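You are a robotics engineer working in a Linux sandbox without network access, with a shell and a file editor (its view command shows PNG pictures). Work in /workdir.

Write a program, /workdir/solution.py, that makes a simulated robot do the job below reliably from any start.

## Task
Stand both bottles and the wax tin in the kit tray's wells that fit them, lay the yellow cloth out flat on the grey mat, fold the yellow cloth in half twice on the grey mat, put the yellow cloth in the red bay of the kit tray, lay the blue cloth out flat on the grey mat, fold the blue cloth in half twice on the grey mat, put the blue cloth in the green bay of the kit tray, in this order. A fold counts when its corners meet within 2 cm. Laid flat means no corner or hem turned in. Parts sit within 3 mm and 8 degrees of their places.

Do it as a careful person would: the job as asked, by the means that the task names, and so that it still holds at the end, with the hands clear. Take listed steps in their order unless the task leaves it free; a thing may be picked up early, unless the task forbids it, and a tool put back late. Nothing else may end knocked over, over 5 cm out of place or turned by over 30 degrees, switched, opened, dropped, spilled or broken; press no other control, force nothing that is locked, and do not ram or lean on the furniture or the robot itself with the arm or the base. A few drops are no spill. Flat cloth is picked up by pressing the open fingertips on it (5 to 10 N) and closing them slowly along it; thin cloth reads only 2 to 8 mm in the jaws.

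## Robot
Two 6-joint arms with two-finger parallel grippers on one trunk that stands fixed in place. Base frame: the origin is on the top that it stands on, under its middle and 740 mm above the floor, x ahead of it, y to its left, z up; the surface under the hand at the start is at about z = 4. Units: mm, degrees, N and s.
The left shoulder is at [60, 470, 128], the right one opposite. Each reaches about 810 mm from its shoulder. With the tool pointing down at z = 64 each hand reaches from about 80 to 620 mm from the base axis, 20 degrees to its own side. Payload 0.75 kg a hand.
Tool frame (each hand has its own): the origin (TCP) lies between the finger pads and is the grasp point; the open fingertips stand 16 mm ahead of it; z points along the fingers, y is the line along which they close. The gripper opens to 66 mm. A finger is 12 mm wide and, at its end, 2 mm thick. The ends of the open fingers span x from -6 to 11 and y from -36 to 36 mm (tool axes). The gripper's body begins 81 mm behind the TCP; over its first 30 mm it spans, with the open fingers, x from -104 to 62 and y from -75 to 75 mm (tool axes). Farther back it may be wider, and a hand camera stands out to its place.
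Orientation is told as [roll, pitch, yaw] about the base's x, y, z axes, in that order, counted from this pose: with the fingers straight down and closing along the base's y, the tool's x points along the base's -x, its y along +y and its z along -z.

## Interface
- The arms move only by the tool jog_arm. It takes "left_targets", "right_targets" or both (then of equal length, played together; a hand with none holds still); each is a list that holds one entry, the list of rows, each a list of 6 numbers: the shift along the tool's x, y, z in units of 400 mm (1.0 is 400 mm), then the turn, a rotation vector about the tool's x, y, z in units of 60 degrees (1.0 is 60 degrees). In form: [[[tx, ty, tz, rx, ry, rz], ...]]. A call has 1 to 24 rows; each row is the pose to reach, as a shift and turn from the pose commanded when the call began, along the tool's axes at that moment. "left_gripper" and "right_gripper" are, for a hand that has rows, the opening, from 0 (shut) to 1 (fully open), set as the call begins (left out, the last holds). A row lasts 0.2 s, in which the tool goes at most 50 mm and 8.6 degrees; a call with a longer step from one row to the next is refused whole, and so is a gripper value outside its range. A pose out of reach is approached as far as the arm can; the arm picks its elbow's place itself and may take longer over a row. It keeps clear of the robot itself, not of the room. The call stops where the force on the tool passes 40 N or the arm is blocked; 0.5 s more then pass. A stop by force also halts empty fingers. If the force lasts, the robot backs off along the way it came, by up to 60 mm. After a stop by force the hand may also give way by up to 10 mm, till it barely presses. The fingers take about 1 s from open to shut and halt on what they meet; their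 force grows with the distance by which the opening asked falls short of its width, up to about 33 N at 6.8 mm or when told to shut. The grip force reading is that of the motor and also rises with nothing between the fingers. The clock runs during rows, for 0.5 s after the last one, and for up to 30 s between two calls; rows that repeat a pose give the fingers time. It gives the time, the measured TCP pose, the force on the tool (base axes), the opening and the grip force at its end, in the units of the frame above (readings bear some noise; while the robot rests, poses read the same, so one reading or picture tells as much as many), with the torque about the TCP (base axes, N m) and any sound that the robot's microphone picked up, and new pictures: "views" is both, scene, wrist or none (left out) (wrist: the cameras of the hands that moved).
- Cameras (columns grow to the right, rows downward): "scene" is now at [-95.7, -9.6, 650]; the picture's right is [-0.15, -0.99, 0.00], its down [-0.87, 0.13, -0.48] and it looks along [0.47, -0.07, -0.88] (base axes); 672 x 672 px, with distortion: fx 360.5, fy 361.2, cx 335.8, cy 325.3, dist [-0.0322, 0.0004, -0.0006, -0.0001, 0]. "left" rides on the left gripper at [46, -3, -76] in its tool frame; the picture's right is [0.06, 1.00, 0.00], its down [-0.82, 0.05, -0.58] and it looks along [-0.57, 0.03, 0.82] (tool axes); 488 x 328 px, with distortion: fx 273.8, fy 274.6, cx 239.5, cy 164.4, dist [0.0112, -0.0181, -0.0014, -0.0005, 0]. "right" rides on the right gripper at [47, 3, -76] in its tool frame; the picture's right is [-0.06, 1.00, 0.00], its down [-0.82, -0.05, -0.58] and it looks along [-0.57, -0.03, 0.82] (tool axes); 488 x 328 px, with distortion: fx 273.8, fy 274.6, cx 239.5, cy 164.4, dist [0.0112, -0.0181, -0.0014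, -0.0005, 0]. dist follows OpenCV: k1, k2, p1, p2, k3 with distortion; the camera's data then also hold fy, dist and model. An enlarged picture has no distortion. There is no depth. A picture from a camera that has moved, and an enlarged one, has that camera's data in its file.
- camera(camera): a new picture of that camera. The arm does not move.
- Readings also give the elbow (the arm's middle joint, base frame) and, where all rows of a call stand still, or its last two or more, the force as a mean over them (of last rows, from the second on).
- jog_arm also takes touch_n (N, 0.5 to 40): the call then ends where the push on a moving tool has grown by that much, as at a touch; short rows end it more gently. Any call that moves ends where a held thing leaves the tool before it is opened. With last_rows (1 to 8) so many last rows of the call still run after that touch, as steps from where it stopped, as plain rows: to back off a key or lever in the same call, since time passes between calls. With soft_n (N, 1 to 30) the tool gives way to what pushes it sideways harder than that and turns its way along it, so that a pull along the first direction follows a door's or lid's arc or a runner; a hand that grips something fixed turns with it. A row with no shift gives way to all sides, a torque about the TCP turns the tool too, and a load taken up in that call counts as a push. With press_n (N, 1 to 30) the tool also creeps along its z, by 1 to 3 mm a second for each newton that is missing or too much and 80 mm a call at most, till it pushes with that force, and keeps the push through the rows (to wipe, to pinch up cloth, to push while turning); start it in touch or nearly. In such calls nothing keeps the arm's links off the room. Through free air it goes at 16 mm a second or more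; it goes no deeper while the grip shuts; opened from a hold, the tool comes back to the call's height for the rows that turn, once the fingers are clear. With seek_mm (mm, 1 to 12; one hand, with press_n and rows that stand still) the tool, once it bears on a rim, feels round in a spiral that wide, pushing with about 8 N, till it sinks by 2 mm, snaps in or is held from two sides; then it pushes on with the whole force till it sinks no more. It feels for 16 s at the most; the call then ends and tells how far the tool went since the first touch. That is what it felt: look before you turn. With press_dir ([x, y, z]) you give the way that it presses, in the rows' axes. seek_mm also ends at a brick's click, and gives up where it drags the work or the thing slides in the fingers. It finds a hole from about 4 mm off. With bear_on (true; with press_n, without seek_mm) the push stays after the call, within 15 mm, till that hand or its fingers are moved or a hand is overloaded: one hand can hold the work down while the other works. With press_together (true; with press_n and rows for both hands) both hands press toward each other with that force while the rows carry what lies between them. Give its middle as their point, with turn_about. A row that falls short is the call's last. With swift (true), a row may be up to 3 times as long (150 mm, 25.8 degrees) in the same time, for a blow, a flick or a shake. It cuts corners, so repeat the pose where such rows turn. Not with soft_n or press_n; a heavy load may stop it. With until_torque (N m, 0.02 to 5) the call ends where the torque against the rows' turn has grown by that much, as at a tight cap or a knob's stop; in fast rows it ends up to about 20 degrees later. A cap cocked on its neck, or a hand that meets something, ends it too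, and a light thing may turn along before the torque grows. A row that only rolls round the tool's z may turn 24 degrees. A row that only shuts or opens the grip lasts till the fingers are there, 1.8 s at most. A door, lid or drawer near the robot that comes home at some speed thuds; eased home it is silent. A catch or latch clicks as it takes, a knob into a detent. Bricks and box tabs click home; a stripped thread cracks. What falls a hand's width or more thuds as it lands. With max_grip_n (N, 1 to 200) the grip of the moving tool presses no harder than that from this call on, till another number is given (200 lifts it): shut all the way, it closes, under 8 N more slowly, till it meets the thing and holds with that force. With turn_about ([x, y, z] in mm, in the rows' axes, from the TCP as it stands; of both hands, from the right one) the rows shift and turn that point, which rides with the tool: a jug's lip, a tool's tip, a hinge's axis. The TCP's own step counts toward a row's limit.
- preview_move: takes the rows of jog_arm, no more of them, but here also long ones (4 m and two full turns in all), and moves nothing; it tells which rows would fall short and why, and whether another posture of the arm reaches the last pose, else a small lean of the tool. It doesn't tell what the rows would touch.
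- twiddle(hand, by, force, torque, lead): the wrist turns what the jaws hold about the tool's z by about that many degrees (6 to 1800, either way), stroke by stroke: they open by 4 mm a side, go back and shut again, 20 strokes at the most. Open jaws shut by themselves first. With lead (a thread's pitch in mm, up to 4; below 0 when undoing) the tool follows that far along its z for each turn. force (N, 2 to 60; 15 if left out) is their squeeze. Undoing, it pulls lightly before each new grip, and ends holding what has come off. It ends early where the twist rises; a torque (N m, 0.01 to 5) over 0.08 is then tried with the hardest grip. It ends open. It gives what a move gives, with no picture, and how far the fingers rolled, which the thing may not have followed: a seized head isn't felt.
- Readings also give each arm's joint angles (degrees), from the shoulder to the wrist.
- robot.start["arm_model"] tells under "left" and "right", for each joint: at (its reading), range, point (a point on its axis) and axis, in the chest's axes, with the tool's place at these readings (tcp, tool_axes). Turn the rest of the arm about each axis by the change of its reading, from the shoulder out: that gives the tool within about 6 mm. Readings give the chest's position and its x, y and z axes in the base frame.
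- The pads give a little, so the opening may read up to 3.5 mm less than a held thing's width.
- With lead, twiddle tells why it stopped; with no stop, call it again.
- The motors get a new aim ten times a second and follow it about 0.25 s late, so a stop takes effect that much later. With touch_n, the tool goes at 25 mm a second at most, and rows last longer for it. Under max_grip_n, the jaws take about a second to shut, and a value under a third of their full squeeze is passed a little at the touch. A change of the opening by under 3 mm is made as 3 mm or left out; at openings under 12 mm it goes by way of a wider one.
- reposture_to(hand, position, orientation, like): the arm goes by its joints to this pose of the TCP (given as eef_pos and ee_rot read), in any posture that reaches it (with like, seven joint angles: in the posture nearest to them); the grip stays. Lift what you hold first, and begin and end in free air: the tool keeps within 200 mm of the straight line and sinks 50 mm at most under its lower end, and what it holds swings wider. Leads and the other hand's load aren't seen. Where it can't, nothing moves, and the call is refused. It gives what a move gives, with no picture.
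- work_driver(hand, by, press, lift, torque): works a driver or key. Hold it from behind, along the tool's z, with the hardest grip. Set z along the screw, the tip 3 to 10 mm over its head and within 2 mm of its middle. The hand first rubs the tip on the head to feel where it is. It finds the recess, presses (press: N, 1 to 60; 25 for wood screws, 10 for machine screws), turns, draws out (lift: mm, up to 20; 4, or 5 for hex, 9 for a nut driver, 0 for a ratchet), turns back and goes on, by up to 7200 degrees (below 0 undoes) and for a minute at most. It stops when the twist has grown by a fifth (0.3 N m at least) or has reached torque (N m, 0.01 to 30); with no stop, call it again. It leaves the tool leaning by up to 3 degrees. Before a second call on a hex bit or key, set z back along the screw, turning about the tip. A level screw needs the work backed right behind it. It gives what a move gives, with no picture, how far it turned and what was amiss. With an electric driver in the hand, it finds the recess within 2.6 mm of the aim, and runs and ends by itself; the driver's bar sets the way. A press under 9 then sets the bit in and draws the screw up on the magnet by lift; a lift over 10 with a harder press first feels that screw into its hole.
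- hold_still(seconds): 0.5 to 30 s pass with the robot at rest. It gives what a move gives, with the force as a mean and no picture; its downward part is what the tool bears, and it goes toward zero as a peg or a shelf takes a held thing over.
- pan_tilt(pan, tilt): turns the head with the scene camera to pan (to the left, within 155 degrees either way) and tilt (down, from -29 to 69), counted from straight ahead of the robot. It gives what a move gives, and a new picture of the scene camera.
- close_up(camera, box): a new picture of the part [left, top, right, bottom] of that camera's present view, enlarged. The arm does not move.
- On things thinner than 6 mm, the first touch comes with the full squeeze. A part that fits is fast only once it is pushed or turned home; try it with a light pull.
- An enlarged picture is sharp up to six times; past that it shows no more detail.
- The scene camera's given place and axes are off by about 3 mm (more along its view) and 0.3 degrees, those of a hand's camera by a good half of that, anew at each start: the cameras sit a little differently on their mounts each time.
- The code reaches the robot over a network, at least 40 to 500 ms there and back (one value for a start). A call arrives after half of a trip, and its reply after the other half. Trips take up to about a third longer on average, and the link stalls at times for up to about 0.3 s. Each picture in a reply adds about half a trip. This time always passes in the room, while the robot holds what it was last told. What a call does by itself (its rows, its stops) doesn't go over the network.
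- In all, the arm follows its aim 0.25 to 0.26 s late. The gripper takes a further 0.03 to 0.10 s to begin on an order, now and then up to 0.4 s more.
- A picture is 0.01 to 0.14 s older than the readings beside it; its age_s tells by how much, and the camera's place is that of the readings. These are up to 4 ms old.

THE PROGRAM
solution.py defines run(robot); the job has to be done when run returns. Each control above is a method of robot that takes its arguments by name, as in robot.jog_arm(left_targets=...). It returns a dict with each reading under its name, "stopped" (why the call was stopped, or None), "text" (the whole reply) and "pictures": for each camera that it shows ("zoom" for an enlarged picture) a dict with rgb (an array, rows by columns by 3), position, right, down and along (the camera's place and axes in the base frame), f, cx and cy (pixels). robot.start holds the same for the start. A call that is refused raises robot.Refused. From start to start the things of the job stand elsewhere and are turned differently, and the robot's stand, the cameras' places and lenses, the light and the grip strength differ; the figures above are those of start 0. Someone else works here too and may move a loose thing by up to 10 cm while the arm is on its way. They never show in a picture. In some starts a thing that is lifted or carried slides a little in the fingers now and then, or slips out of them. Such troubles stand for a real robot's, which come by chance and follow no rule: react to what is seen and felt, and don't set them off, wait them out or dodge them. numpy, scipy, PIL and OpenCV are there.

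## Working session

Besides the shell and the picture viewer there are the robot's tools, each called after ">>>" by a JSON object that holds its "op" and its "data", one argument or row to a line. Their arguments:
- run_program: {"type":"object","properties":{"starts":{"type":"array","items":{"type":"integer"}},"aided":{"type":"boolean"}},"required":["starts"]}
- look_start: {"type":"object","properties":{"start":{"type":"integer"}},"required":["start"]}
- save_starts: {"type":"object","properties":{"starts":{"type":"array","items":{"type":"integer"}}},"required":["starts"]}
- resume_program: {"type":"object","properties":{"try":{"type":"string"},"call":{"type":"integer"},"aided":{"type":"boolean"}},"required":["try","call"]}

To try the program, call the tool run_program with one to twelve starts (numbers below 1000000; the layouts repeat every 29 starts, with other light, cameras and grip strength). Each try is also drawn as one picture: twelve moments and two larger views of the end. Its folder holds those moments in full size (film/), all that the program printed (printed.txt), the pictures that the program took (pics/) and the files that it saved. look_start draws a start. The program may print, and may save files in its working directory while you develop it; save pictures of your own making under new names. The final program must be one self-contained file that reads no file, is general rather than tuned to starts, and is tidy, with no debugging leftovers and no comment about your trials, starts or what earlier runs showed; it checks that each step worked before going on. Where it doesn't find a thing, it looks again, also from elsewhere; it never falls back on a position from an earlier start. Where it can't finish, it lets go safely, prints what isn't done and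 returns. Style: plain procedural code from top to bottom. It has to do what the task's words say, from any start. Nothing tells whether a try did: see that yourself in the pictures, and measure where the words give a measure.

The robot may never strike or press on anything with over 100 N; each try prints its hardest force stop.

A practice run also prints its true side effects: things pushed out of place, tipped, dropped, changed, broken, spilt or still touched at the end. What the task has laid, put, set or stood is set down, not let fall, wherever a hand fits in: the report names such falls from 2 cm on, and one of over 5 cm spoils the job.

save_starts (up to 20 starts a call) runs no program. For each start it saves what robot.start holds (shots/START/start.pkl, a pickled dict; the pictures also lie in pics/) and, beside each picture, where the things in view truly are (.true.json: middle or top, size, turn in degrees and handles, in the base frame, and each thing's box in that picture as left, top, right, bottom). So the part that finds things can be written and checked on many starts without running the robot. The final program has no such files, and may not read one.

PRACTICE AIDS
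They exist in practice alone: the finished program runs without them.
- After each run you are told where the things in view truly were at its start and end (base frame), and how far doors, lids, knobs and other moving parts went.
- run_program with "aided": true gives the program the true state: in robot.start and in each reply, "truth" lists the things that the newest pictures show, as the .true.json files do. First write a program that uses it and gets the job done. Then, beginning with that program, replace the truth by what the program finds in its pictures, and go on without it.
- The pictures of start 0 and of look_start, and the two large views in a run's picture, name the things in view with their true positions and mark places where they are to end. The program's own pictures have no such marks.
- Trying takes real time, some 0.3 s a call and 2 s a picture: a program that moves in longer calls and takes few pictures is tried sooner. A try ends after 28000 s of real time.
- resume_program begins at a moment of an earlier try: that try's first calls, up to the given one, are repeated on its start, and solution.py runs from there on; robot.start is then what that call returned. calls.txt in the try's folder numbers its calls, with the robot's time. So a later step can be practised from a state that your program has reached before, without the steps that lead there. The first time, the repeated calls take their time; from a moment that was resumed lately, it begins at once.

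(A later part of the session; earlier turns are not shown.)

View /workdir/view/a.png

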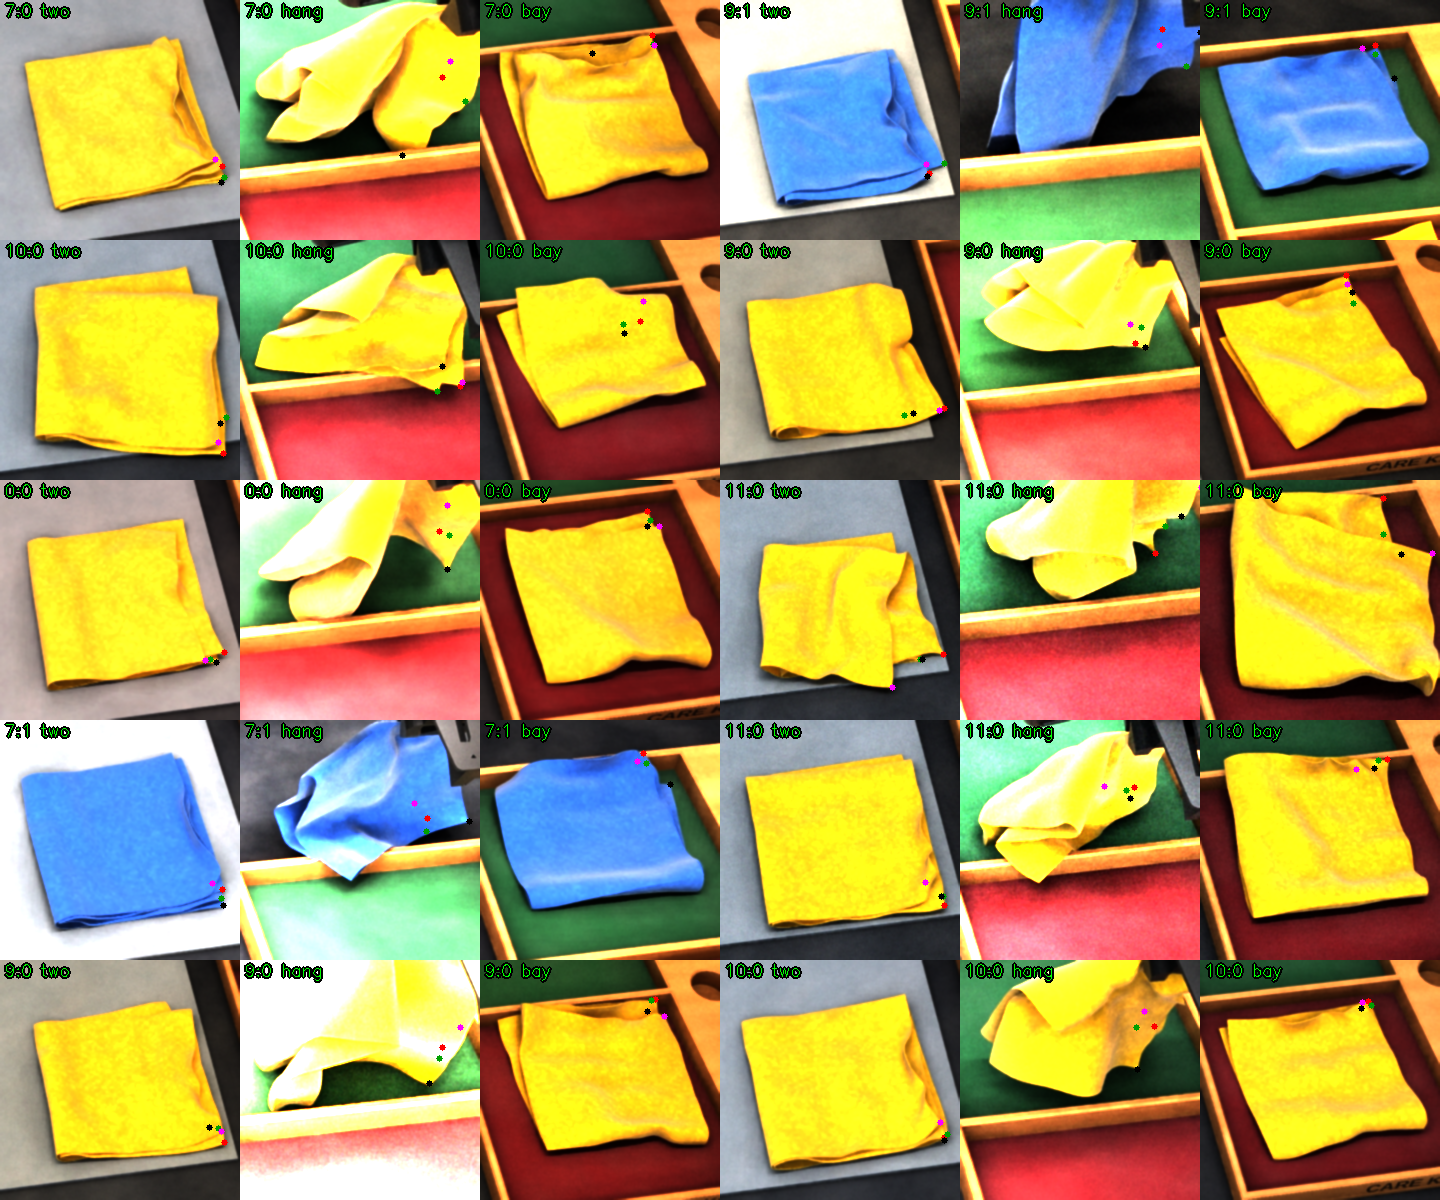

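```bash
cd /workdir; wc -l src/*.py dev/*.py; cat src/p1_base.py
```

```text
   331 src/p1_base.py
   338 src/p2_sight.py
   327 src/p3_items.py
   116 src/p4_cloth.py
   241 src/p5_hold.py
   219 src/p6_spread.py
   150 src/p7_fold.py
    16 dev/a.py
    33 dev/bl.py
    18 dev/check.py
    13 dev/common.py
    18 dev/cz.py
    19 dev/e1.py
    43 dev/e10.py
     5 dev/e11.py
    66 dev/e12.py
    50 dev/e13.py
    34 dev/e14.py
    37 dev/e15.py
    38 dev/e16.py
    35 dev/e17.py
    39 dev/e18.py
    46 dev/e19.py
    24 dev/e2.py
    42 dev/e20.py
    40 dev/e21.py
    45 dev/e22.py
    46 dev/e23.py
    43 dev/e24.py
    24 dev/e3.py
    45 dev/e4.py
    48 dev/e5.py
    18 dev/e6.py
    49 dev/e7.py
    24 dev/e8.py
    59 dev/e9.py
    33 dev/ears.py
     4 dev/ed.py
    77 dev/edge.py
    16 dev/f.py
    15 dev/f1.py
    15 dev/f1b.py
    27 dev/f1c.py
    27 dev/f1d.py
    18 dev/f2.py
    21 dev/fe.py
    30 dev/fr.py
    17 dev/fs.py
    16 dev/gd.py
    25 dev/geo.py
    15 dev/gf.py
    17 dev/gl.py
    12 dev/hang.py
    47 dev/harness.py
    20 dev/hl.py
    12 dev/it.py
     1 dev/keys.py
    37 dev/kin0.py
    30 dev/lays.py
    67 dev/lib0.py
    23 dev/load.py
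    18 dev/log1.py
    10 dev/m.py
    18 dev/mont.py
    26 dev/pairs.py
    42 dev/pairs2.py
    18 dev/pin.py
     8 dev/plot.py
    22 dev/pr.py
    11 dev/q.py
    31 dev/replay.py
     1 dev/resume.py
    19 dev/rs.py
    23 dev/s.py
    16 dev/s2.py
    16 dev/seq2.py
    15 dev/sh.py
    52 dev/sim.py
    15 dev/sim2.py
    23 dev/sp.py
    11 dev/sp2.py
    19 dev/sq.py
    22 dev/st.py
    16 dev/sum.py
    18 dev/t1.py
     8 dev/t10.py
     8 dev/t11.py
     9 dev/t12.py
    10 dev/t13.py
    17 dev/t14.py
    15 dev/t15.py
    22 dev/t16.py
    17 dev/t17.py
     7 dev/t18.py
    13 dev/t19.py
    15 dev/t2.py
    22 dev/t3.py
    49 dev/t4.py
    25 dev/t5.py
    31 dev/t6.py
     7 dev/t7.py
    14 dev/t8.py
    20 dev/t9.py
    33 dev/tc.py
    31 dev/tips.py
     8 dev/tr.py
    22 dev/tr12.py
    31 dev/tr12b.py
    10 dev/tr2.py
    21 dev/v1.py
    12 dev/v12.py
    13 dev/v12b.py
    15 dev/v12c.py
    17 dev/v2.py
    11 dev/v3.py
     9 dev/w.py
    13 dev/wr.py
    14 dev/z.py
    14 dev/zs.py
    17 dev/zz.py
  4431 total
"""Stock the care kit: stand the bottles and the tin in their wells, then spread, fold and stow both cloths.

Lengths are in mm and angles in degrees. A hand's pose is [x, y, z, yaw, lean x, lean y]: the place of the
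TCP, the heading that its camera faces, and the way that the fingers lean from straight down.
"""
import cv2
import numpy as np
from scipy.ndimage import gaussian_filter1d, minimum_filter1d
from scipy.optimize import least_squares
from scipy.spatial.transform import Rotation

HANDS = ("left", "right")
SIDE = {"left": 1.0, "right": -1.0}
FINGERS_DOWN = np.diag([-1.0, 1.0, -1.0])
REAL_JOINTS = [0, 1, 3, 4, 5, 6]
FULL_GAP = 66.0
TIP = 16.0

state = {}


class GiveUp(Exception):
    """A step cannot be finished."""


class Setback(Exception):
    """A move with cloth went wrong: let go, look again and go on from what is seen."""


# ---------------------------------------------------------------- geometry

def wrap(angle, period=360.0):
    return (angle + period / 2) % period - period / 2


def unit(vector):
    return np.asarray(vector, float) / max(np.linalg.norm(vector), 1e-9)


def heading(vector):
    return np.degrees(np.arctan2(vector[1], vector[0]))


def toward(angle):
    return np.array([np.cos(np.radians(angle)), np.sin(np.radians(angle))])


def distance(a, b):
    return np.linalg.norm(np.asarray(a, float)[:2] - np.asarray(b, float)[:2])


def turn_y(angle):
    c, s = toward(angle)
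    return np.array([[c, 0, s], [0, 1, 0], [-s, 0, c]])


def turn_z(angle):
    c, s = toward(angle)
    return np.array([[c, -s, 0], [s, c, 0], [0, 0, 1]])


def turn_by(vector):
    return cv2.Rodrigues(np.radians(np.asarray(vector, float)))[0]


def pose(place, z, yaw=0.0, lean=(0.0, 0.0)):
    return np.array([place[0], place[1], z, yaw, lean[0], lean[1]], float)


def shifted(p, by):
    return p + np.r_[by, np.zeros(6 - len(by))]


def at_height(p, z):
    return np.r_[p[:2], z, p[3:]]


def axes_of(p):
    return turn_by([p[5], -p[4], 0]) @ turn_z(p[3]) @ FINGERS_DOWN


# ---------------------------------------------------------------- kinematics

def arm_from_model(start, hand):
    """Link lengths of an arm. Its errors (joint zeros, seat, camera mount) are found by calibrate_hand."""
    model = start["arm_model"][hand]
    points = np.array(model["point"])
    upper = points[3] - points[1]
    return {"shoulder": points[1] + start["chest position"],
            "upper": np.linalg.norm(upper),
            "crook": heading([upper[2], upper[:2] @ toward(-SIDE[hand] * model["at"][0])]) - model["at"][1],
            "fore": np.linalg.norm(points[5] - points[3]),
            "hand": np.linalg.norm(np.array(model["tcp"]) - points[5]),
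            "range": np.array(model["range"])[REAL_JOINTS],
            "errors": np.zeros(17)}


def forward(hand, q):
    """Place and axes of the tool that the joint angles q stand for."""
    arm, s = state["arm"][hand], -SIDE[hand]
    waist = turn_z(s * q[0])
    fore = waist @ turn_y(q[1] + q[2])
    axes = fore @ turn_z(s * q[3]) @ turn_y(q[4]) @ turn_z(s * q[5])
    elbow = arm["shoulder"] + arm["upper"] * (waist @ turn_y(q[1] + arm["crook"]))[:, 2]
    return elbow + arm["fore"] * fore[:, 2] + arm["hand"] * axes[:, 2], axes


def inverse(hand, place, axes):
    """Joint angles (elbow up) for a tool pose, and by how much the wrist is within the arm's reach."""
    arm, s = state["arm"][hand], -SIDE[hand]
    wrist = place - arm["hand"] * axes[:, 2] - arm["shoulder"]
    a, b, far = arm["upper"], arm["fore"], np.linalg.norm(wrist)
    slope = np.degrees(np.arccos(wrist[2] / far))
    upper = slope - np.degrees(np.arccos(np.clip((a * a + far * far - b * b) / (2 * a * far), -1, 1)))
    fore = slope + np.degrees(np.arccos(np.clip((b * b + far * far - a * a) / (2 * b * far), -1, 1)))
    rest = (turn_z(heading(wrist)) @ turn_y(fore)).T @ axes
    q = [s * heading(wrist), upper - arm["crook"], fore - upper + arm["crook"], s * heading(rest[:, 2]),
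         np.degrees(np.arccos(np.clip(rest[2, 2], -1, 1))), s * heading([-rest[2, 0], rest[2, 1]])]
    return np.array(q), a + b - far


def true_tool(hand, q, errors=None):
    """Where the tool truly is when the joints read q."""
    arm = state["arm"][hand]
    errors = arm["errors"] if errors is None else errors
    place, axes = forward(hand, q + errors[:6])
    seat = turn_by([errors[9], errors[10], 0])
    return arm["shoulder"] + errors[6:9] + seat @ (place - arm["shoulder"]), seat @ axes


def joints_for(hand, p):
    """The joint readings at which the tool truly has the pose p, and the reach that is left."""
    arm = state["arm"][hand]
    errors = arm["errors"]
    seat = turn_by([errors[9], errors[10], 0])
    place = arm["shoulder"] + seat.T @ (p[:3] - arm["shoulder"] - errors[6:9])
    q, spare = inverse(hand, place, seat.T @ axes_of(p))
    return q - errors[:6], spare


def reachable(hand, p, spare=10.0):
    q, left_over = joints_for(hand, p)
    limits = state["arm"][hand]["range"]
    return bool(left_over > spare and q[4] > 18 and abs(q[3]) < 95
                and np.all(q > limits[:, 0] + 4) and np.all(q < limits[:, 1] - 4))


def outward(hand, place):
    """Heading from the hand's shoulder to a place."""
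    return heading(np.asarray(place)[:2] - state["arm"][hand]["shoulder"][:2])


def read_tool(hand):
    reply = state["reply"]
    axes = Rotation.from_euler("xyz", reply[hand + "_ee_rot"], degrees=True).as_matrix() @ FINGERS_DOWN
    return np.array(reply[hand + "_eef_pos"], float), axes


def read_joints(hand):
    return inverse(hand, *read_tool(hand))[0]


def pose_at(hand, q):
    """The hand's true pose at the joint readings q."""
    place, axes = true_tool(hand, q)
    lean = unit(axes[:2, 2]) * np.degrees(np.arccos(np.clip(-axes[2, 2], -1, 1)))
    upright = turn_by([-lean[1], lean[0], 0]) @ axes
    return facing(hand, np.r_[place, heading(-upright[:, 0]), lean])


def facing(hand, p):
    """The same pose, with its yaw counted the way round that the wrist can turn."""
    out = outward(hand, p)
    return np.r_[p[:3], out + wrap(p[3] - out), p[4:]]


def where(hand):
    return pose_at(hand, read_joints(hand))


def gap(hand):
    return state["reply"][hand + "_finger_gap"]


# ---------------------------------------------------------------- motion

def resync(hand):
    """Count the next rows from where the hand has got to."""
    state["command"][hand] = read_tool(hand)
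    state["aim"][hand] = where(hand)


def turn_vector(turn):
    return Rotation.from_matrix(turn).as_rotvec(degrees=True)


def rows_for(paths):
    """The place and axes to command for each pose of the paths, with rows put in where a step is too long."""
    rows = [{hand: state["command"][hand] for hand in paths}]
    for poses in zip(*paths.values()):
        last, steps = rows[-1], {}
        for hand, p in zip(paths, poses):
            place, axes = forward(hand, joints_for(hand, p)[0])
            steps[hand] = place - last[hand][0], turn_vector(axes @ last[hand][1].T)
        parts = 1 + int(max(max(np.linalg.norm(shift) / 48, np.linalg.norm(turn) / 8.3) for shift, turn in steps.values()))
        rows += [{hand: (last[hand][0] + share * shift, turn_by(share * turn) @ last[hand][1]) for hand, (shift, turn) in steps.items()}
                 for share in np.arange(1, parts + 1) / parts]
    return rows[1:]


def follow(paths, gaps=None, **options):
    """Play one pose a row for each hand in paths. Returns why the robot stopped early, or None."""
    views = options.pop("views", None)
    rows = rows_for(paths)
    for first in range(0, len(rows), 24):
        order, batch = dict(options), rows[first:first + 24]
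        for hand in paths:
            place, axes = state["command"][hand]
            order[hand + "_targets"] = [[np.r_[axes.T @ (row[hand][0] - place) / 400, turn_vector(axes.T @ row[hand][1]) / 60]
                                         .round(6).tolist() for row in batch]]
            if gaps and hand in gaps:
                order[hand + "_gripper"] = float(np.clip(gaps[hand] / FULL_GAP, 0, 1))
            if "press_n" in options and len(paths) == 1:
                order.setdefault("press_dir", (-axes_of(state["aim"][hand])[2]).round(4).tolist())
        if views and first + 24 >= len(rows):
            order["views"] = views
        state["reply"] = state["robot"].jog_arm(**order)
        stopped = state["reply"]["stopped"] or ("out of reach" if "hand out of reach" in state["reply"]["text"] else None)
        for hand, path in paths.items():
            state["command"][hand], state["aim"][hand] = batch[-1][hand], np.array(path[-1], float)
            if stopped or "press_n" in options:
                resync(hand)
        if stopped:
            return stopped
    return None


def turn_between(a, b):
    return np.degrees(np.arccos(np.clip((np.trace(axes_of(a).T @ axes_of(b)) - 1) / 2, -1, 1)))


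def rows_between(a, b, pace):
    """How many rows the way from one pose to another needs, as a fraction."""
    turn = max(turn_between(a, b), np.hypot(b[3] - a[3], np.linalg.norm(b[4:] - a[4:])))
    return max(np.linalg.norm(b[:3] - a[:3]) / pace, turn / 6.5, 0.01)


def move(routes, pace=40.0, rest=0, gaps=None, **options):
    """Take each hand along straight lines through its poses, pace mm a row; the hands keep in step."""
    routes = {hand: np.vstack([state["aim"][hand], route]) for hand, route in routes.items()}
    paths = {hand: [] for hand in routes}
    for leg in range(len(next(iter(routes.values()))) - 1):
        rows = int(np.ceil(max(rows_between(route[leg], route[leg + 1], pace) for route in routes.values())))
        for hand, route in routes.items():
            paths[hand] += list(np.linspace(route[leg], route[leg + 1], rows + 1)[1:])
    return follow({hand: path + path[-1:] * rest for hand, path in paths.items()}, gaps, **options)


def stay(hands, rows, gaps=None, **options):
    return follow({hand: [state["aim"][hand]] * rows for hand in hands}, gaps, **options)


def swing_path(hand, goal, rows):
    """Poses from the hand's aim to a goal, joint by joint and never lower than the ends."""
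    first, last = joints_for(hand, state["aim"][hand])[0], joints_for(hand, goal)[0]
    roll = state["reply"][hand + "_joint angles"][6]
    first[5] = np.clip(roll + wrap(first[5] - roll), -172, 172)
    path = np.array([pose_at(hand, q) for q in np.linspace(first, last, rows + 1)])
    path[:, 2] = np.maximum(path[:, 2], np.linspace(path[0, 2], path[-1, 2], rows + 1))
    path[0] = state["aim"][hand]
    return path


def swing_paths(goals):
    """Paths on which the hands swing to their goals, one waiting for the other if need be, and whether they keep clear."""
    for rows in (1, 2, 3, 4, 6, 8, 10, 12, 14, 16, 18, 21, 24, 28, 32, 40, 48, 64):
        paths = {hand: swing_path(hand, goal, rows) for hand, goal in goals.items()}
        if all(np.linalg.norm(b[:3] - a[:3]) < 42 and turn_between(a, b) < 6.5 for path in paths.values() for a, b in zip(path, path[1:])):
            break
    if len(goals) == 1:
        return paths, True
    needed = min(25, clearance(goals) - 4, clearance(state["aim"]) - 4)
    for lag in (0, 4, -4, 8, -8, 16, -16):
        steps = np.clip(np.arange(rows + abs(lag) + 1)[:, None] - [max(lag, 0), max(-lag, 0)], 0, rows)
        if all(clearance({"left": paths["left"][a], "right": paths["right"][b]}) > needed for a, b in steps[1::2]):
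            return {hand: paths[hand][steps[:, k]] for k, hand in enumerate(HANDS)}, True
    return paths, False


def travel(goals, gaps=None, **options):
    """Swing the hands to their goals through free air, by way of their own sides where they would meet."""
    paths, clear = swing_paths(goals)
    if not clear:
        aside = {hand: path[len(path) // 2] + [0, 110 * SIDE[hand], 40, 0, 0, 0] for hand, path in paths.items()}
        follow({hand: list(path[1:]) for hand, path in swing_paths(aside)[0].items()}, gaps)
        paths = swing_paths(goals)[0]
    return follow({hand: list(path[1:]) for hand, path in paths.items()}, gaps, **options)


def rest_pose(hand):
    place = state["arm"][hand]["shoulder"][:2] + [180, -30 * SIDE[hand]]
    return pose(place, 270, outward(hand, place))


def park(*hands):
    """Bring the hands out of the scene camera's way."""
    away = [hand for hand in hands if np.abs(state["aim"][hand] - rest_pose(hand)).max() > 5]
    if away and travel({hand: rest_pose(hand) for hand in away}):
        for hand in 2 * sorted(away, key=lambda hand: -SIDE[hand] * where(hand)[1]):
            move({hand: shifted(state["aim"][hand], [0, 0, np.clip(200 - where(hand)[2], 1, 60)])})
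            travel({hand: rest_pose(hand)})


def wake(robot):
    start = robot.start
    state.clear()
    state.update(robot=robot, reply=start, command={}, aim={}, arm={hand: arm_from_model(start, hand) for hand in HANDS})
    state["mount"] = {hand: hand_view(hand, start["pictures"][hand])["mount"] for hand in HANDS}
    for hand in HANDS:
        resync(hand)


def settle(goals, within=1.5, tries=2):
    """Correct the hands until their readings agree with the goals."""
    for _ in range(tries):
        off = {hand: goal for hand, goal in goals.items() if np.linalg.norm((goal - where(hand))[:3]) > within}
        if not off:
            return
        for hand in off:
            resync(hand)
        move(off)
```

```bash
cd /workdir; cat src/p2_sight.py
```

```text
# ---------------------------------------------------------------- cameras

def project(camera, points):
    offset = np.asarray(points, float) - camera["position"]
    depth = np.maximum(offset @ camera["along"], 1.0)
    x, y = offset @ camera["right"] / depth, offset @ camera["down"] / depth
    if "dist" in camera:
        k1, k2, p1, p2, k3 = camera["dist"]
        r = np.minimum(x * x + y * y, 2.5)
        swell = 1 + r * (k1 + r * (k2 + r * k3))
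        x, y = (x * swell + 2 * p1 * x * y + p2 * (r + 2 * x * x),
                y * swell + 2 * p2 * x * y + p1 * (r + 2 * y * y))
    return np.stack([camera["cx"] + camera["f"] * x, camera["cy"] + camera.get("fy", camera["f"]) * y], -1)


def rays(camera, pixels):
    pixels = np.asarray(pixels, float)
    lens = np.array([[camera["f"], 0, camera["cx"]], [0, camera.get("fy", camera["f"]), camera["cy"]], [0, 0, 1]])
    flat = cv2.undistortPoints(pixels.reshape(-1, 1, 2), lens, np.asarray(camera.get("dist", np.zeros(5)), float))
    flat = flat.reshape(pixels.shape)
    return flat[..., :1] * camera["right"] + flat[..., 1:] * camera["down"] + camera["along"]


def on_plane(camera, pixels, z):
    """The points at height z that the pixels show."""
    way = rays(camera, pixels)
    return camera["position"] + way * ((z - camera["position"][2]) / way[..., 2])[..., None]


def sample(image, pixels, method=cv2.INTER_LINEAR):
    pixels = np.clip(pixels, -1e4, 1e4).astype(np.float32)
    return cv2.remap(image, pixels[..., 0], pixels[..., 1], method)


def grid(low, high, z, step):
    """Points of a level rectangle: rows run along x, columns along y."""
    x, y = np.meshgrid(np.arange(low[0], high[0], step), np.arange(low[1], high[1], step), indexing="ij")
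    return np.stack([x, y, np.full(x.shape, float(z))], -1)


def nudged(camera, by):
    """The camera shifted by by[:3] and turned by by[3:]."""
    turn = turn_by(by[3:6])
    return dict(camera, position=camera["position"] + by[:3], **{k: turn @ camera[k] for k in ("right", "down", "along")})


def scene_picture():
    return nudged(state["robot"].camera(camera="scene")["pictures"]["scene"], state["scene error"])


def scene_zoom(points, margin=12):
    """An enlarged scene picture that shows all these points."""
    pixels = project(state["scene"], points).reshape(-1, 2)
    size = min(max(np.ptp(pixels, axis=0).max() + 2 * margin, 112), 660)
    corner = np.clip((pixels.min(0) + pixels.max(0) - size) / 2, 0, 671 - size)
    box = [int(v) for v in np.r_[corner, corner + size]]
    return nudged(state["robot"].close_up(camera="scene", box=box)["pictures"]["zoom"], state["scene error"])


def hand_view(hand, picture):
    """A hand camera's picture, with the joint readings and the camera's nominal place in the tool."""
    place, axes = read_tool(hand)
    mount = dict(picture, position=axes.T @ (picture["position"] - place),
                 **{k: axes.T @ picture[k] for k in ("right", "down", "along")})
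    return {"hand": hand, "joints": read_joints(hand), "mount": mount}


def view_camera(view, errors=None):
    """The true camera of a hand view."""
    errors = state["arm"][view["hand"]]["errors"] if errors is None else errors
    place, axes = true_tool(view["hand"], view["joints"], errors)
    mount = nudged(view["mount"], errors[11:17])
    return dict(mount, position=place + axes @ mount["position"],
                **{k: axes @ mount[k] for k in ("right", "down", "along")})


def wrist_camera(hand):
    """The true camera of the hand's picture in the last reply."""
    return view_camera(hand_view(hand, state["reply"]["pictures"][hand]))


def finger_mask(view):
    """The pixels of a hand view that its open fingers may hide."""
    mount = view["mount"]
    mask = np.zeros(mount["rgb"].shape[:2], np.uint8)
    for side in (-1, 1):
        outline = [[11, 29, 21], [-10, 29, 21], [-24, 33, -40], [-40, 33, -62], [-30, 90, -70], [15, 75, -22]]
        cv2.fillPoly(mask, [project(mount, np.array(outline) * [1, side, 1]).astype(np.int32)], 1)
    return mask


# ---------------------------------------------------------------- colours

GREY, WOOD, RED, GREEN = 1, 2, 3, 4


def balanced(camera):
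    """The picture without its colour cast, and its hue (degrees), saturation and value."""
    image = cv2.GaussianBlur(camera["rgb"].astype(np.float32), (0, 0), 0.6) + 1
    some = image[::4, ::4].reshape(-1, 3)
    top = some.max(1)
    greys = some[(top - some.min(1) < 0.25 * top) & (top > 45) & (top < 245)]
    if len(greys) > 100:
        cast = np.median(greys / greys.mean(1, keepdims=True), 0) / [0.99, 0.99, 1.02]
        image = image / cast.astype(np.float32)
    return image, *cv2.split(cv2.cvtColor(image / 255, cv2.COLOR_RGB2HSV))


def materials(camera):
    image, hue, saturation, value = balanced(camera)
    labels = np.zeros(hue.shape, np.uint8)
    labels[saturation < 0.28] = GREY
    labels[(hue > 15) & (hue < 40) & (saturation > 0.3) & (value > 0.2)] = WOOD
    labels[((hue > 330) | (hue < 5)) & (saturation > 0.3) & (value > 0.15)] = RED
    labels[(hue > 110) & (hue < 175) & (saturation > 0.2) & (value > 0.15)] = GREEN
    return image, labels


def biggest(mask):
    count, labels, stats, _ = cv2.connectedComponentsWithStats(mask.astype(np.uint8))
    return labels == 1 + stats[1:, cv2.CC_STAT_AREA].argmax() if count > 1 else np.zeros(mask.shape, bool)


def opened(mask, size):
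    disc = cv2.getStructuringElement(cv2.MORPH_ELLIPSE, (size, size))
    return cv2.morphologyEx(mask.astype(np.uint8), cv2.MORPH_OPEN, disc) > 0


# ---------------------------------------------------------------- the mat and the tray as landmarks

MAT_SIZE, MAT_TOP = 330.0, 4.0
TRAY_SIZE, TRAY_TOP, TRAY_FLOOR = (360.0, 256.0), 23.0, 5.0
BAY_SIZE = (171.0, 177.0)
BAYS = {RED: (-88.5, 33.5), GREEN: (88.5, 33.5)}
EDGE_CONTRAST = {GREY: (0.33, 0.33, 0.33), WOOD: (1, 0, -1), RED: (0, 1, -0.6), GREEN: (1, -0.8, 0)}


def box_edges(middle, size, top, foot, material, hollow=False):
    """Points round a box or a recess. Each is x, y, the way out of the solid, top, foot and material."""
    corners = np.array([[1, 1], [-1, 1], [-1, -1], [1, -1], [1, 1]]) * np.array(size) / 2 + middle
    points = []
    for a, b in zip(corners[:-1], corners[1:]):
        along, margin = unit(b - a), 18 if hollow else 8
        out = np.array([along[1], -along[0]]) * (-1 if hollow else 1)
        for p in np.linspace(a + margin * along, b - margin * along, int(distance(a, b) / 9)):
            points.append([*p, *out, top, foot, material])
    return np.array(points)


MAT_EDGES = box_edges((0, 0), (MAT_SIZE, MAT_SIZE), MAT_TOP, MAT_TOP - 1, GREY)
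TRAY_EDGES = np.vstack([box_edges((0, 0), TRAY_SIZE, TRAY_TOP, 0, WOOD)]
                       + [box_edges(BAYS[felt], BAY_SIZE, TRAY_TOP, TRAY_FLOOR, felt, True) for felt in BAYS])


def placed(points, spot):
    """Points given in the frame of a thing that lies at spot (x, y, turn)."""
    return np.asarray(points, float) @ turn_z(spot[2])[:2, :2].T + spot[:2]


def landmarks(mat, tray):
    return np.vstack([np.c_[placed(edges[:, :2], spot), placed(edges[:, 2:4], [0, 0, spot[2]]), edges[:, 4:]]
                      for edges, spot in ((MAT_EDGES, mat), (TRAY_EDGES, tray))])


def outline_points(edges, camera):
    """Where the colour changes at each edge point: at the foot if the wall faces the camera, else at the top."""
    facing = ((camera["position"][:2] - edges[:, :2]) * edges[:, 2:4]).sum(1) > 0
    return np.c_[edges[:, :2], np.where(facing, edges[:, 5], edges[:, 4])]


def find_edges(camera, image, labels, edges, width, hidden=None):
    """Look for each edge point within width pixels. Returns those found, their pixels and their normals."""
    points = outline_points(edges, camera)
    out = np.c_[edges[:, 2:4], np.zeros(len(edges))]
    pixels = project(camera, points)
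    along = project(camera, points + np.cross(out, [0, 0, 1])) - pixels
    normals = np.c_[along[:, 1], -along[:, 0]] / (np.linalg.norm(along, axis=1)[:, None] + 1e-9)
    normals *= np.sign((normals * (project(camera, points + out) - pixels)).sum(1))[:, None]
    steps = np.arange(-width - 3, width + 3.01, 0.5)
    probes = pixels[:, None] + steps[None, :, None] * normals[:, None]
    visible = np.ones(labels.shape, np.uint8) if hidden is None else 1 - hidden
    seen = sample(cv2.erode(visible, np.ones((3, 3)), borderValue=0), probes, cv2.INTER_NEAREST) > 0
    colours, kinds = sample(image, probes), sample(labels, probes, cv2.INTER_NEAREST)
    material = edges[:, 6].astype(int)[:, None]
    level = (colours * np.array([EDGE_CONTRAST[m] for m in material[:, 0]])[:, None]).sum(2)
    drop = level[:, 5:-7] - level[:, 7:-5]
    inner, outer = kinds[:, 1:-11], kinds[:, 11:-1]
    fits = np.select([material == GREY, material == WOOD],
                     [(inner == GREY) & (outer == GREY) & (level[:, 1:-11] > 1.3 * level[:, 11:-1]),
                      (inner == WOOD) & (outer <= GREY)], (inner == WOOD) & (outer == material))
    score = np.where(fits & seen[:, :-12] & seen[:, 12:], drop, 0)
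    row, best = np.arange(len(edges)), score.argmax(1).clip(1, score.shape[1] - 2)
    before, peak, after = drop[row, best - 1], drop[row, best], drop[row, best + 1]
    offset = steps[6:-6][best] + 0.25 * (before - after) / np.minimum(before - 2 * peak + after, -1e-6)
    sight = points - camera["position"]
    found = ((score[row, best] > 4) & (peak >= before) & (peak >= after)
             & (sight @ camera["along"] > 0.55 * np.linalg.norm(sight, axis=1)))
    return found, (pixels + normals * offset[:, None])[found], normals[found]


def fit_landmarks(pictures, model, guess, spread, widths):
    """Fit the numbers that model turns into (cameras, edges) so that the edges match the pictures.

    pictures holds (image, labels, hidden) for each camera, spread how far each number may be from its guess.
    Returns the numbers and the count of edge points that agree with them.
    """
    numbers, spread = np.r_[guess, 0.0], np.r_[spread, 0.3]
    for width in widths:
        cameras, edges = model(numbers)
        matches = [find_edges(camera, image, labels, edges, width, hidden)
                   for camera, (image, labels, hidden) in zip(cameras, pictures)]
        scale = max(0.4, width / 8)

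        def misfit(x):
            cameras, edges = model(x)
            miss = np.concatenate([((project(camera, outline_points(edges[found], camera)) - pixels) * normals).sum(1)
                                   for camera, (found, pixels, normals) in zip(cameras, matches)]) + x[-1]
            return np.r_[np.sign(miss) * np.sqrt(np.log1p((miss / scale) ** 2)) / 3, (x - np.r_[guess, 0]) / spread]

        fit = least_squares(misfit, numbers, x_scale=spread, max_nfev=12)
        numbers = fit.x
    return numbers[:-1], int((np.abs(fit.fun[:-len(numbers)]) < 0.4).sum())


def rough_landmarks(camera):
    """Places of the mat and the tray from their colours alone, or None."""
    image, labels = materials(camera)
    points = grid((40, -700), (720, 450), MAT_TOP, 2.0)
    pixels = project(camera, points)
    kinds, light = sample(labels, pixels, cv2.INTER_NEAREST), sample(image, pixels).mean(2)
    bays = [points[biggest(opened(kinds == felt, 5))][:, :2] for felt in (RED, GREEN)]
    table = np.median(light[kinds == GREY])
    bright = biggest(opened((kinds == GREY) & (light > 1.45 * table), 15))
    if min(len(bays[0]), len(bays[1])) < 2500 or bright.sum() < 12000:
        return None
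    middle, _, turn = cv2.minAreaRect(points[bright][:, :2].astype(np.float32))
    red, green = bays[0].mean(0), bays[1].mean(0)
    tray_turn = heading(green - red)
    tray = placed([0, -BAYS[RED][1]], np.r_[(red + green) / 2, tray_turn])
    return np.r_[middle, wrap(turn, 90)], np.r_[tray, tray_turn]


def square_of(spot, size, z):
    corners = placed(np.array([[1, 1], [-1, 1], [-1, -1], [1, -1]]) * np.array(size) / 2, spot)
    return np.c_[corners, np.full(4, z)]


def survey():
    """Aim the head, find the mat and the tray, and level the scene camera on them."""
    state["scene error"] = np.zeros(6)
    for pan, tilt in ((-8, 50), (-20, 56), (5, 45)):
        state["reply"] = state["robot"].pan_tilt(pan=pan, tilt=tilt)
        state["scene"] = state["reply"]["pictures"]["scene"]
        rough = rough_landmarks(state["scene"])
        if rough is None:
            continue
        cameras = [scene_zoom(square_of(rough[0], (MAT_SIZE, MAT_SIZE), 0)), scene_zoom(square_of(rough[1], TRAY_SIZE, 0))]
        numbers, agreeing = fit_landmarks(
            [(*materials(camera), None) for camera in cameras],
            lambda x: ([nudged(camera, x[:6]) for camera in cameras], landmarks(x[6:9], x[9:12])),
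            np.r_[np.zeros(6), rough[0], rough[1]], [2, 2, 4, 0.3, 0.3, 0.2, 30, 30, 10, 30, 30, 10], (40, 16, 6, 3))
        if agreeing > 200:
            state["scene error"], state["mat"], state["tray"] = numbers[:6], numbers[6:9], numbers[9:12]
            state["scene"] = nudged(state["scene"], numbers[:6])
            return
    raise GiveUp("the mat and the kit tray were not found")


def locate_tray():
    """The tray is loose: see where it lies now."""
    guess = state["tray"]
    for _ in range(2):
        camera = scene_zoom(square_of(guess, TRAY_SIZE, 0))
        numbers, agreeing = fit_landmarks(
            [(*materials(camera), None)], lambda x: ([camera], landmarks(state["mat"], x)[len(MAT_EDGES):]),
            guess, [30, 30, 10], (30, 12, 6, 3))
        print("   TRAY", numbers - state["tray"], agreeing)
        if agreeing > 90:
            state["tray"] = numbers
            return
        rough = rough_landmarks(scene_picture())
        guess = guess if rough is None else rough[1]


# ---------------------------------------------------------------- calibration of the hands

ERROR_SPREAD = np.r_[1.0, 1.0, 1.5, 4.0, 3.0, 3.0, 7.0, 7.0, 3.0, 0.2, 0.2, 2.0, 2.0, 2.0, 0.2, 0.2, 0.2]


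def gazing(hand, target, yaw, slant, far, roll=0.0):
    """A pose whose camera faces yaw and sees target from far away, slant degrees from straight down."""
    lean = (slant - 35) * toward(yaw) + roll * toward(yaw + 90)
    p = pose((0, 0), 0, yaw, lean)
    mount = state["mount"][hand]
    axes = axes_of(p)
    look = unit(mount["along"] - 0.15 * mount["down"])
    p[:3] = np.asarray(target, float) - far * axes @ look - axes @ mount["position"]
    return facing(hand, p)


def calibration_poses(hand):
    """Views of the mat and the tray from all sides that the hand can reach."""
    mat, tray = np.r_[state["mat"][:2], 0], np.r_[state["tray"][:2], 0]
    if hand == "left":
        wishes = [(mat, 40, 10, 400), (mat + [60, 40, 0], 0, 35, 380), (mat, -50, 30, 420),
                  (mat + [0, -130, 0], -90, 45, 370), (mat + [-90, -60, 0], -130, 20, 340), (mat + [-40, 40, 0], -175, 8, 380)]
    else:
        wishes = [(tray + [0, -40, 0], -50, 15, 300), (tray + [70, -30, 0], 0, 35, 270), (tray + [-50, -30, 0], 60, 20, 280),
                  (mat + [60, -100, 0], 45, 40, 360), (mat + [-40, -80, 0], 100, 25, 370), (tray + [-20, 40, 0], 160, 10, 330)]
    poses = []
    for target, yaw, slant, far in wishes:
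        options = [gazing(hand, target, yaw, slant + more, far - less, roll)
                   for less in (0, 40, 80) for more in (0, 10, -10, 20)
                   for roll in (0, 12 * np.sin(np.radians(outward(hand, target) - yaw)),
                                28 * np.sin(np.radians(outward(hand, target) - yaw)))]
        poses += [p for p in options if p[2] > 165 and reachable(hand, p, 20)][:1]
    return poses


def calibrate_hand(hand):
    """Find how the hand truly lies against its readings, from what its camera sees of the mat and the tray."""
    edges, views = landmarks(state["mat"], state["tray"]), []
    for attempt in range(2):
        for p in calibration_poses(hand):
            travel({hand: shifted(p, [0, 0, 10 * attempt])}, {hand: FULL_GAP})
            stay([hand], 1, views="wrist")
            views.append(hand_view(hand, state["reply"]["pictures"][hand]))
        errors, agreeing = fit_landmarks(
            [(*materials(view["mount"]), finger_mask(view)) for view in views],
            lambda x: ([view_camera(view, x) for view in views], edges), np.zeros(17), ERROR_SPREAD, (40, 20, 8, 4, 3))
        if agreeing > 60 * len(views):
            state["arm"][hand]["errors"] = errors
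            resync(hand)
            park(hand)
            return
    raise GiveUp(f"the {hand} hand could not be calibrated")
```

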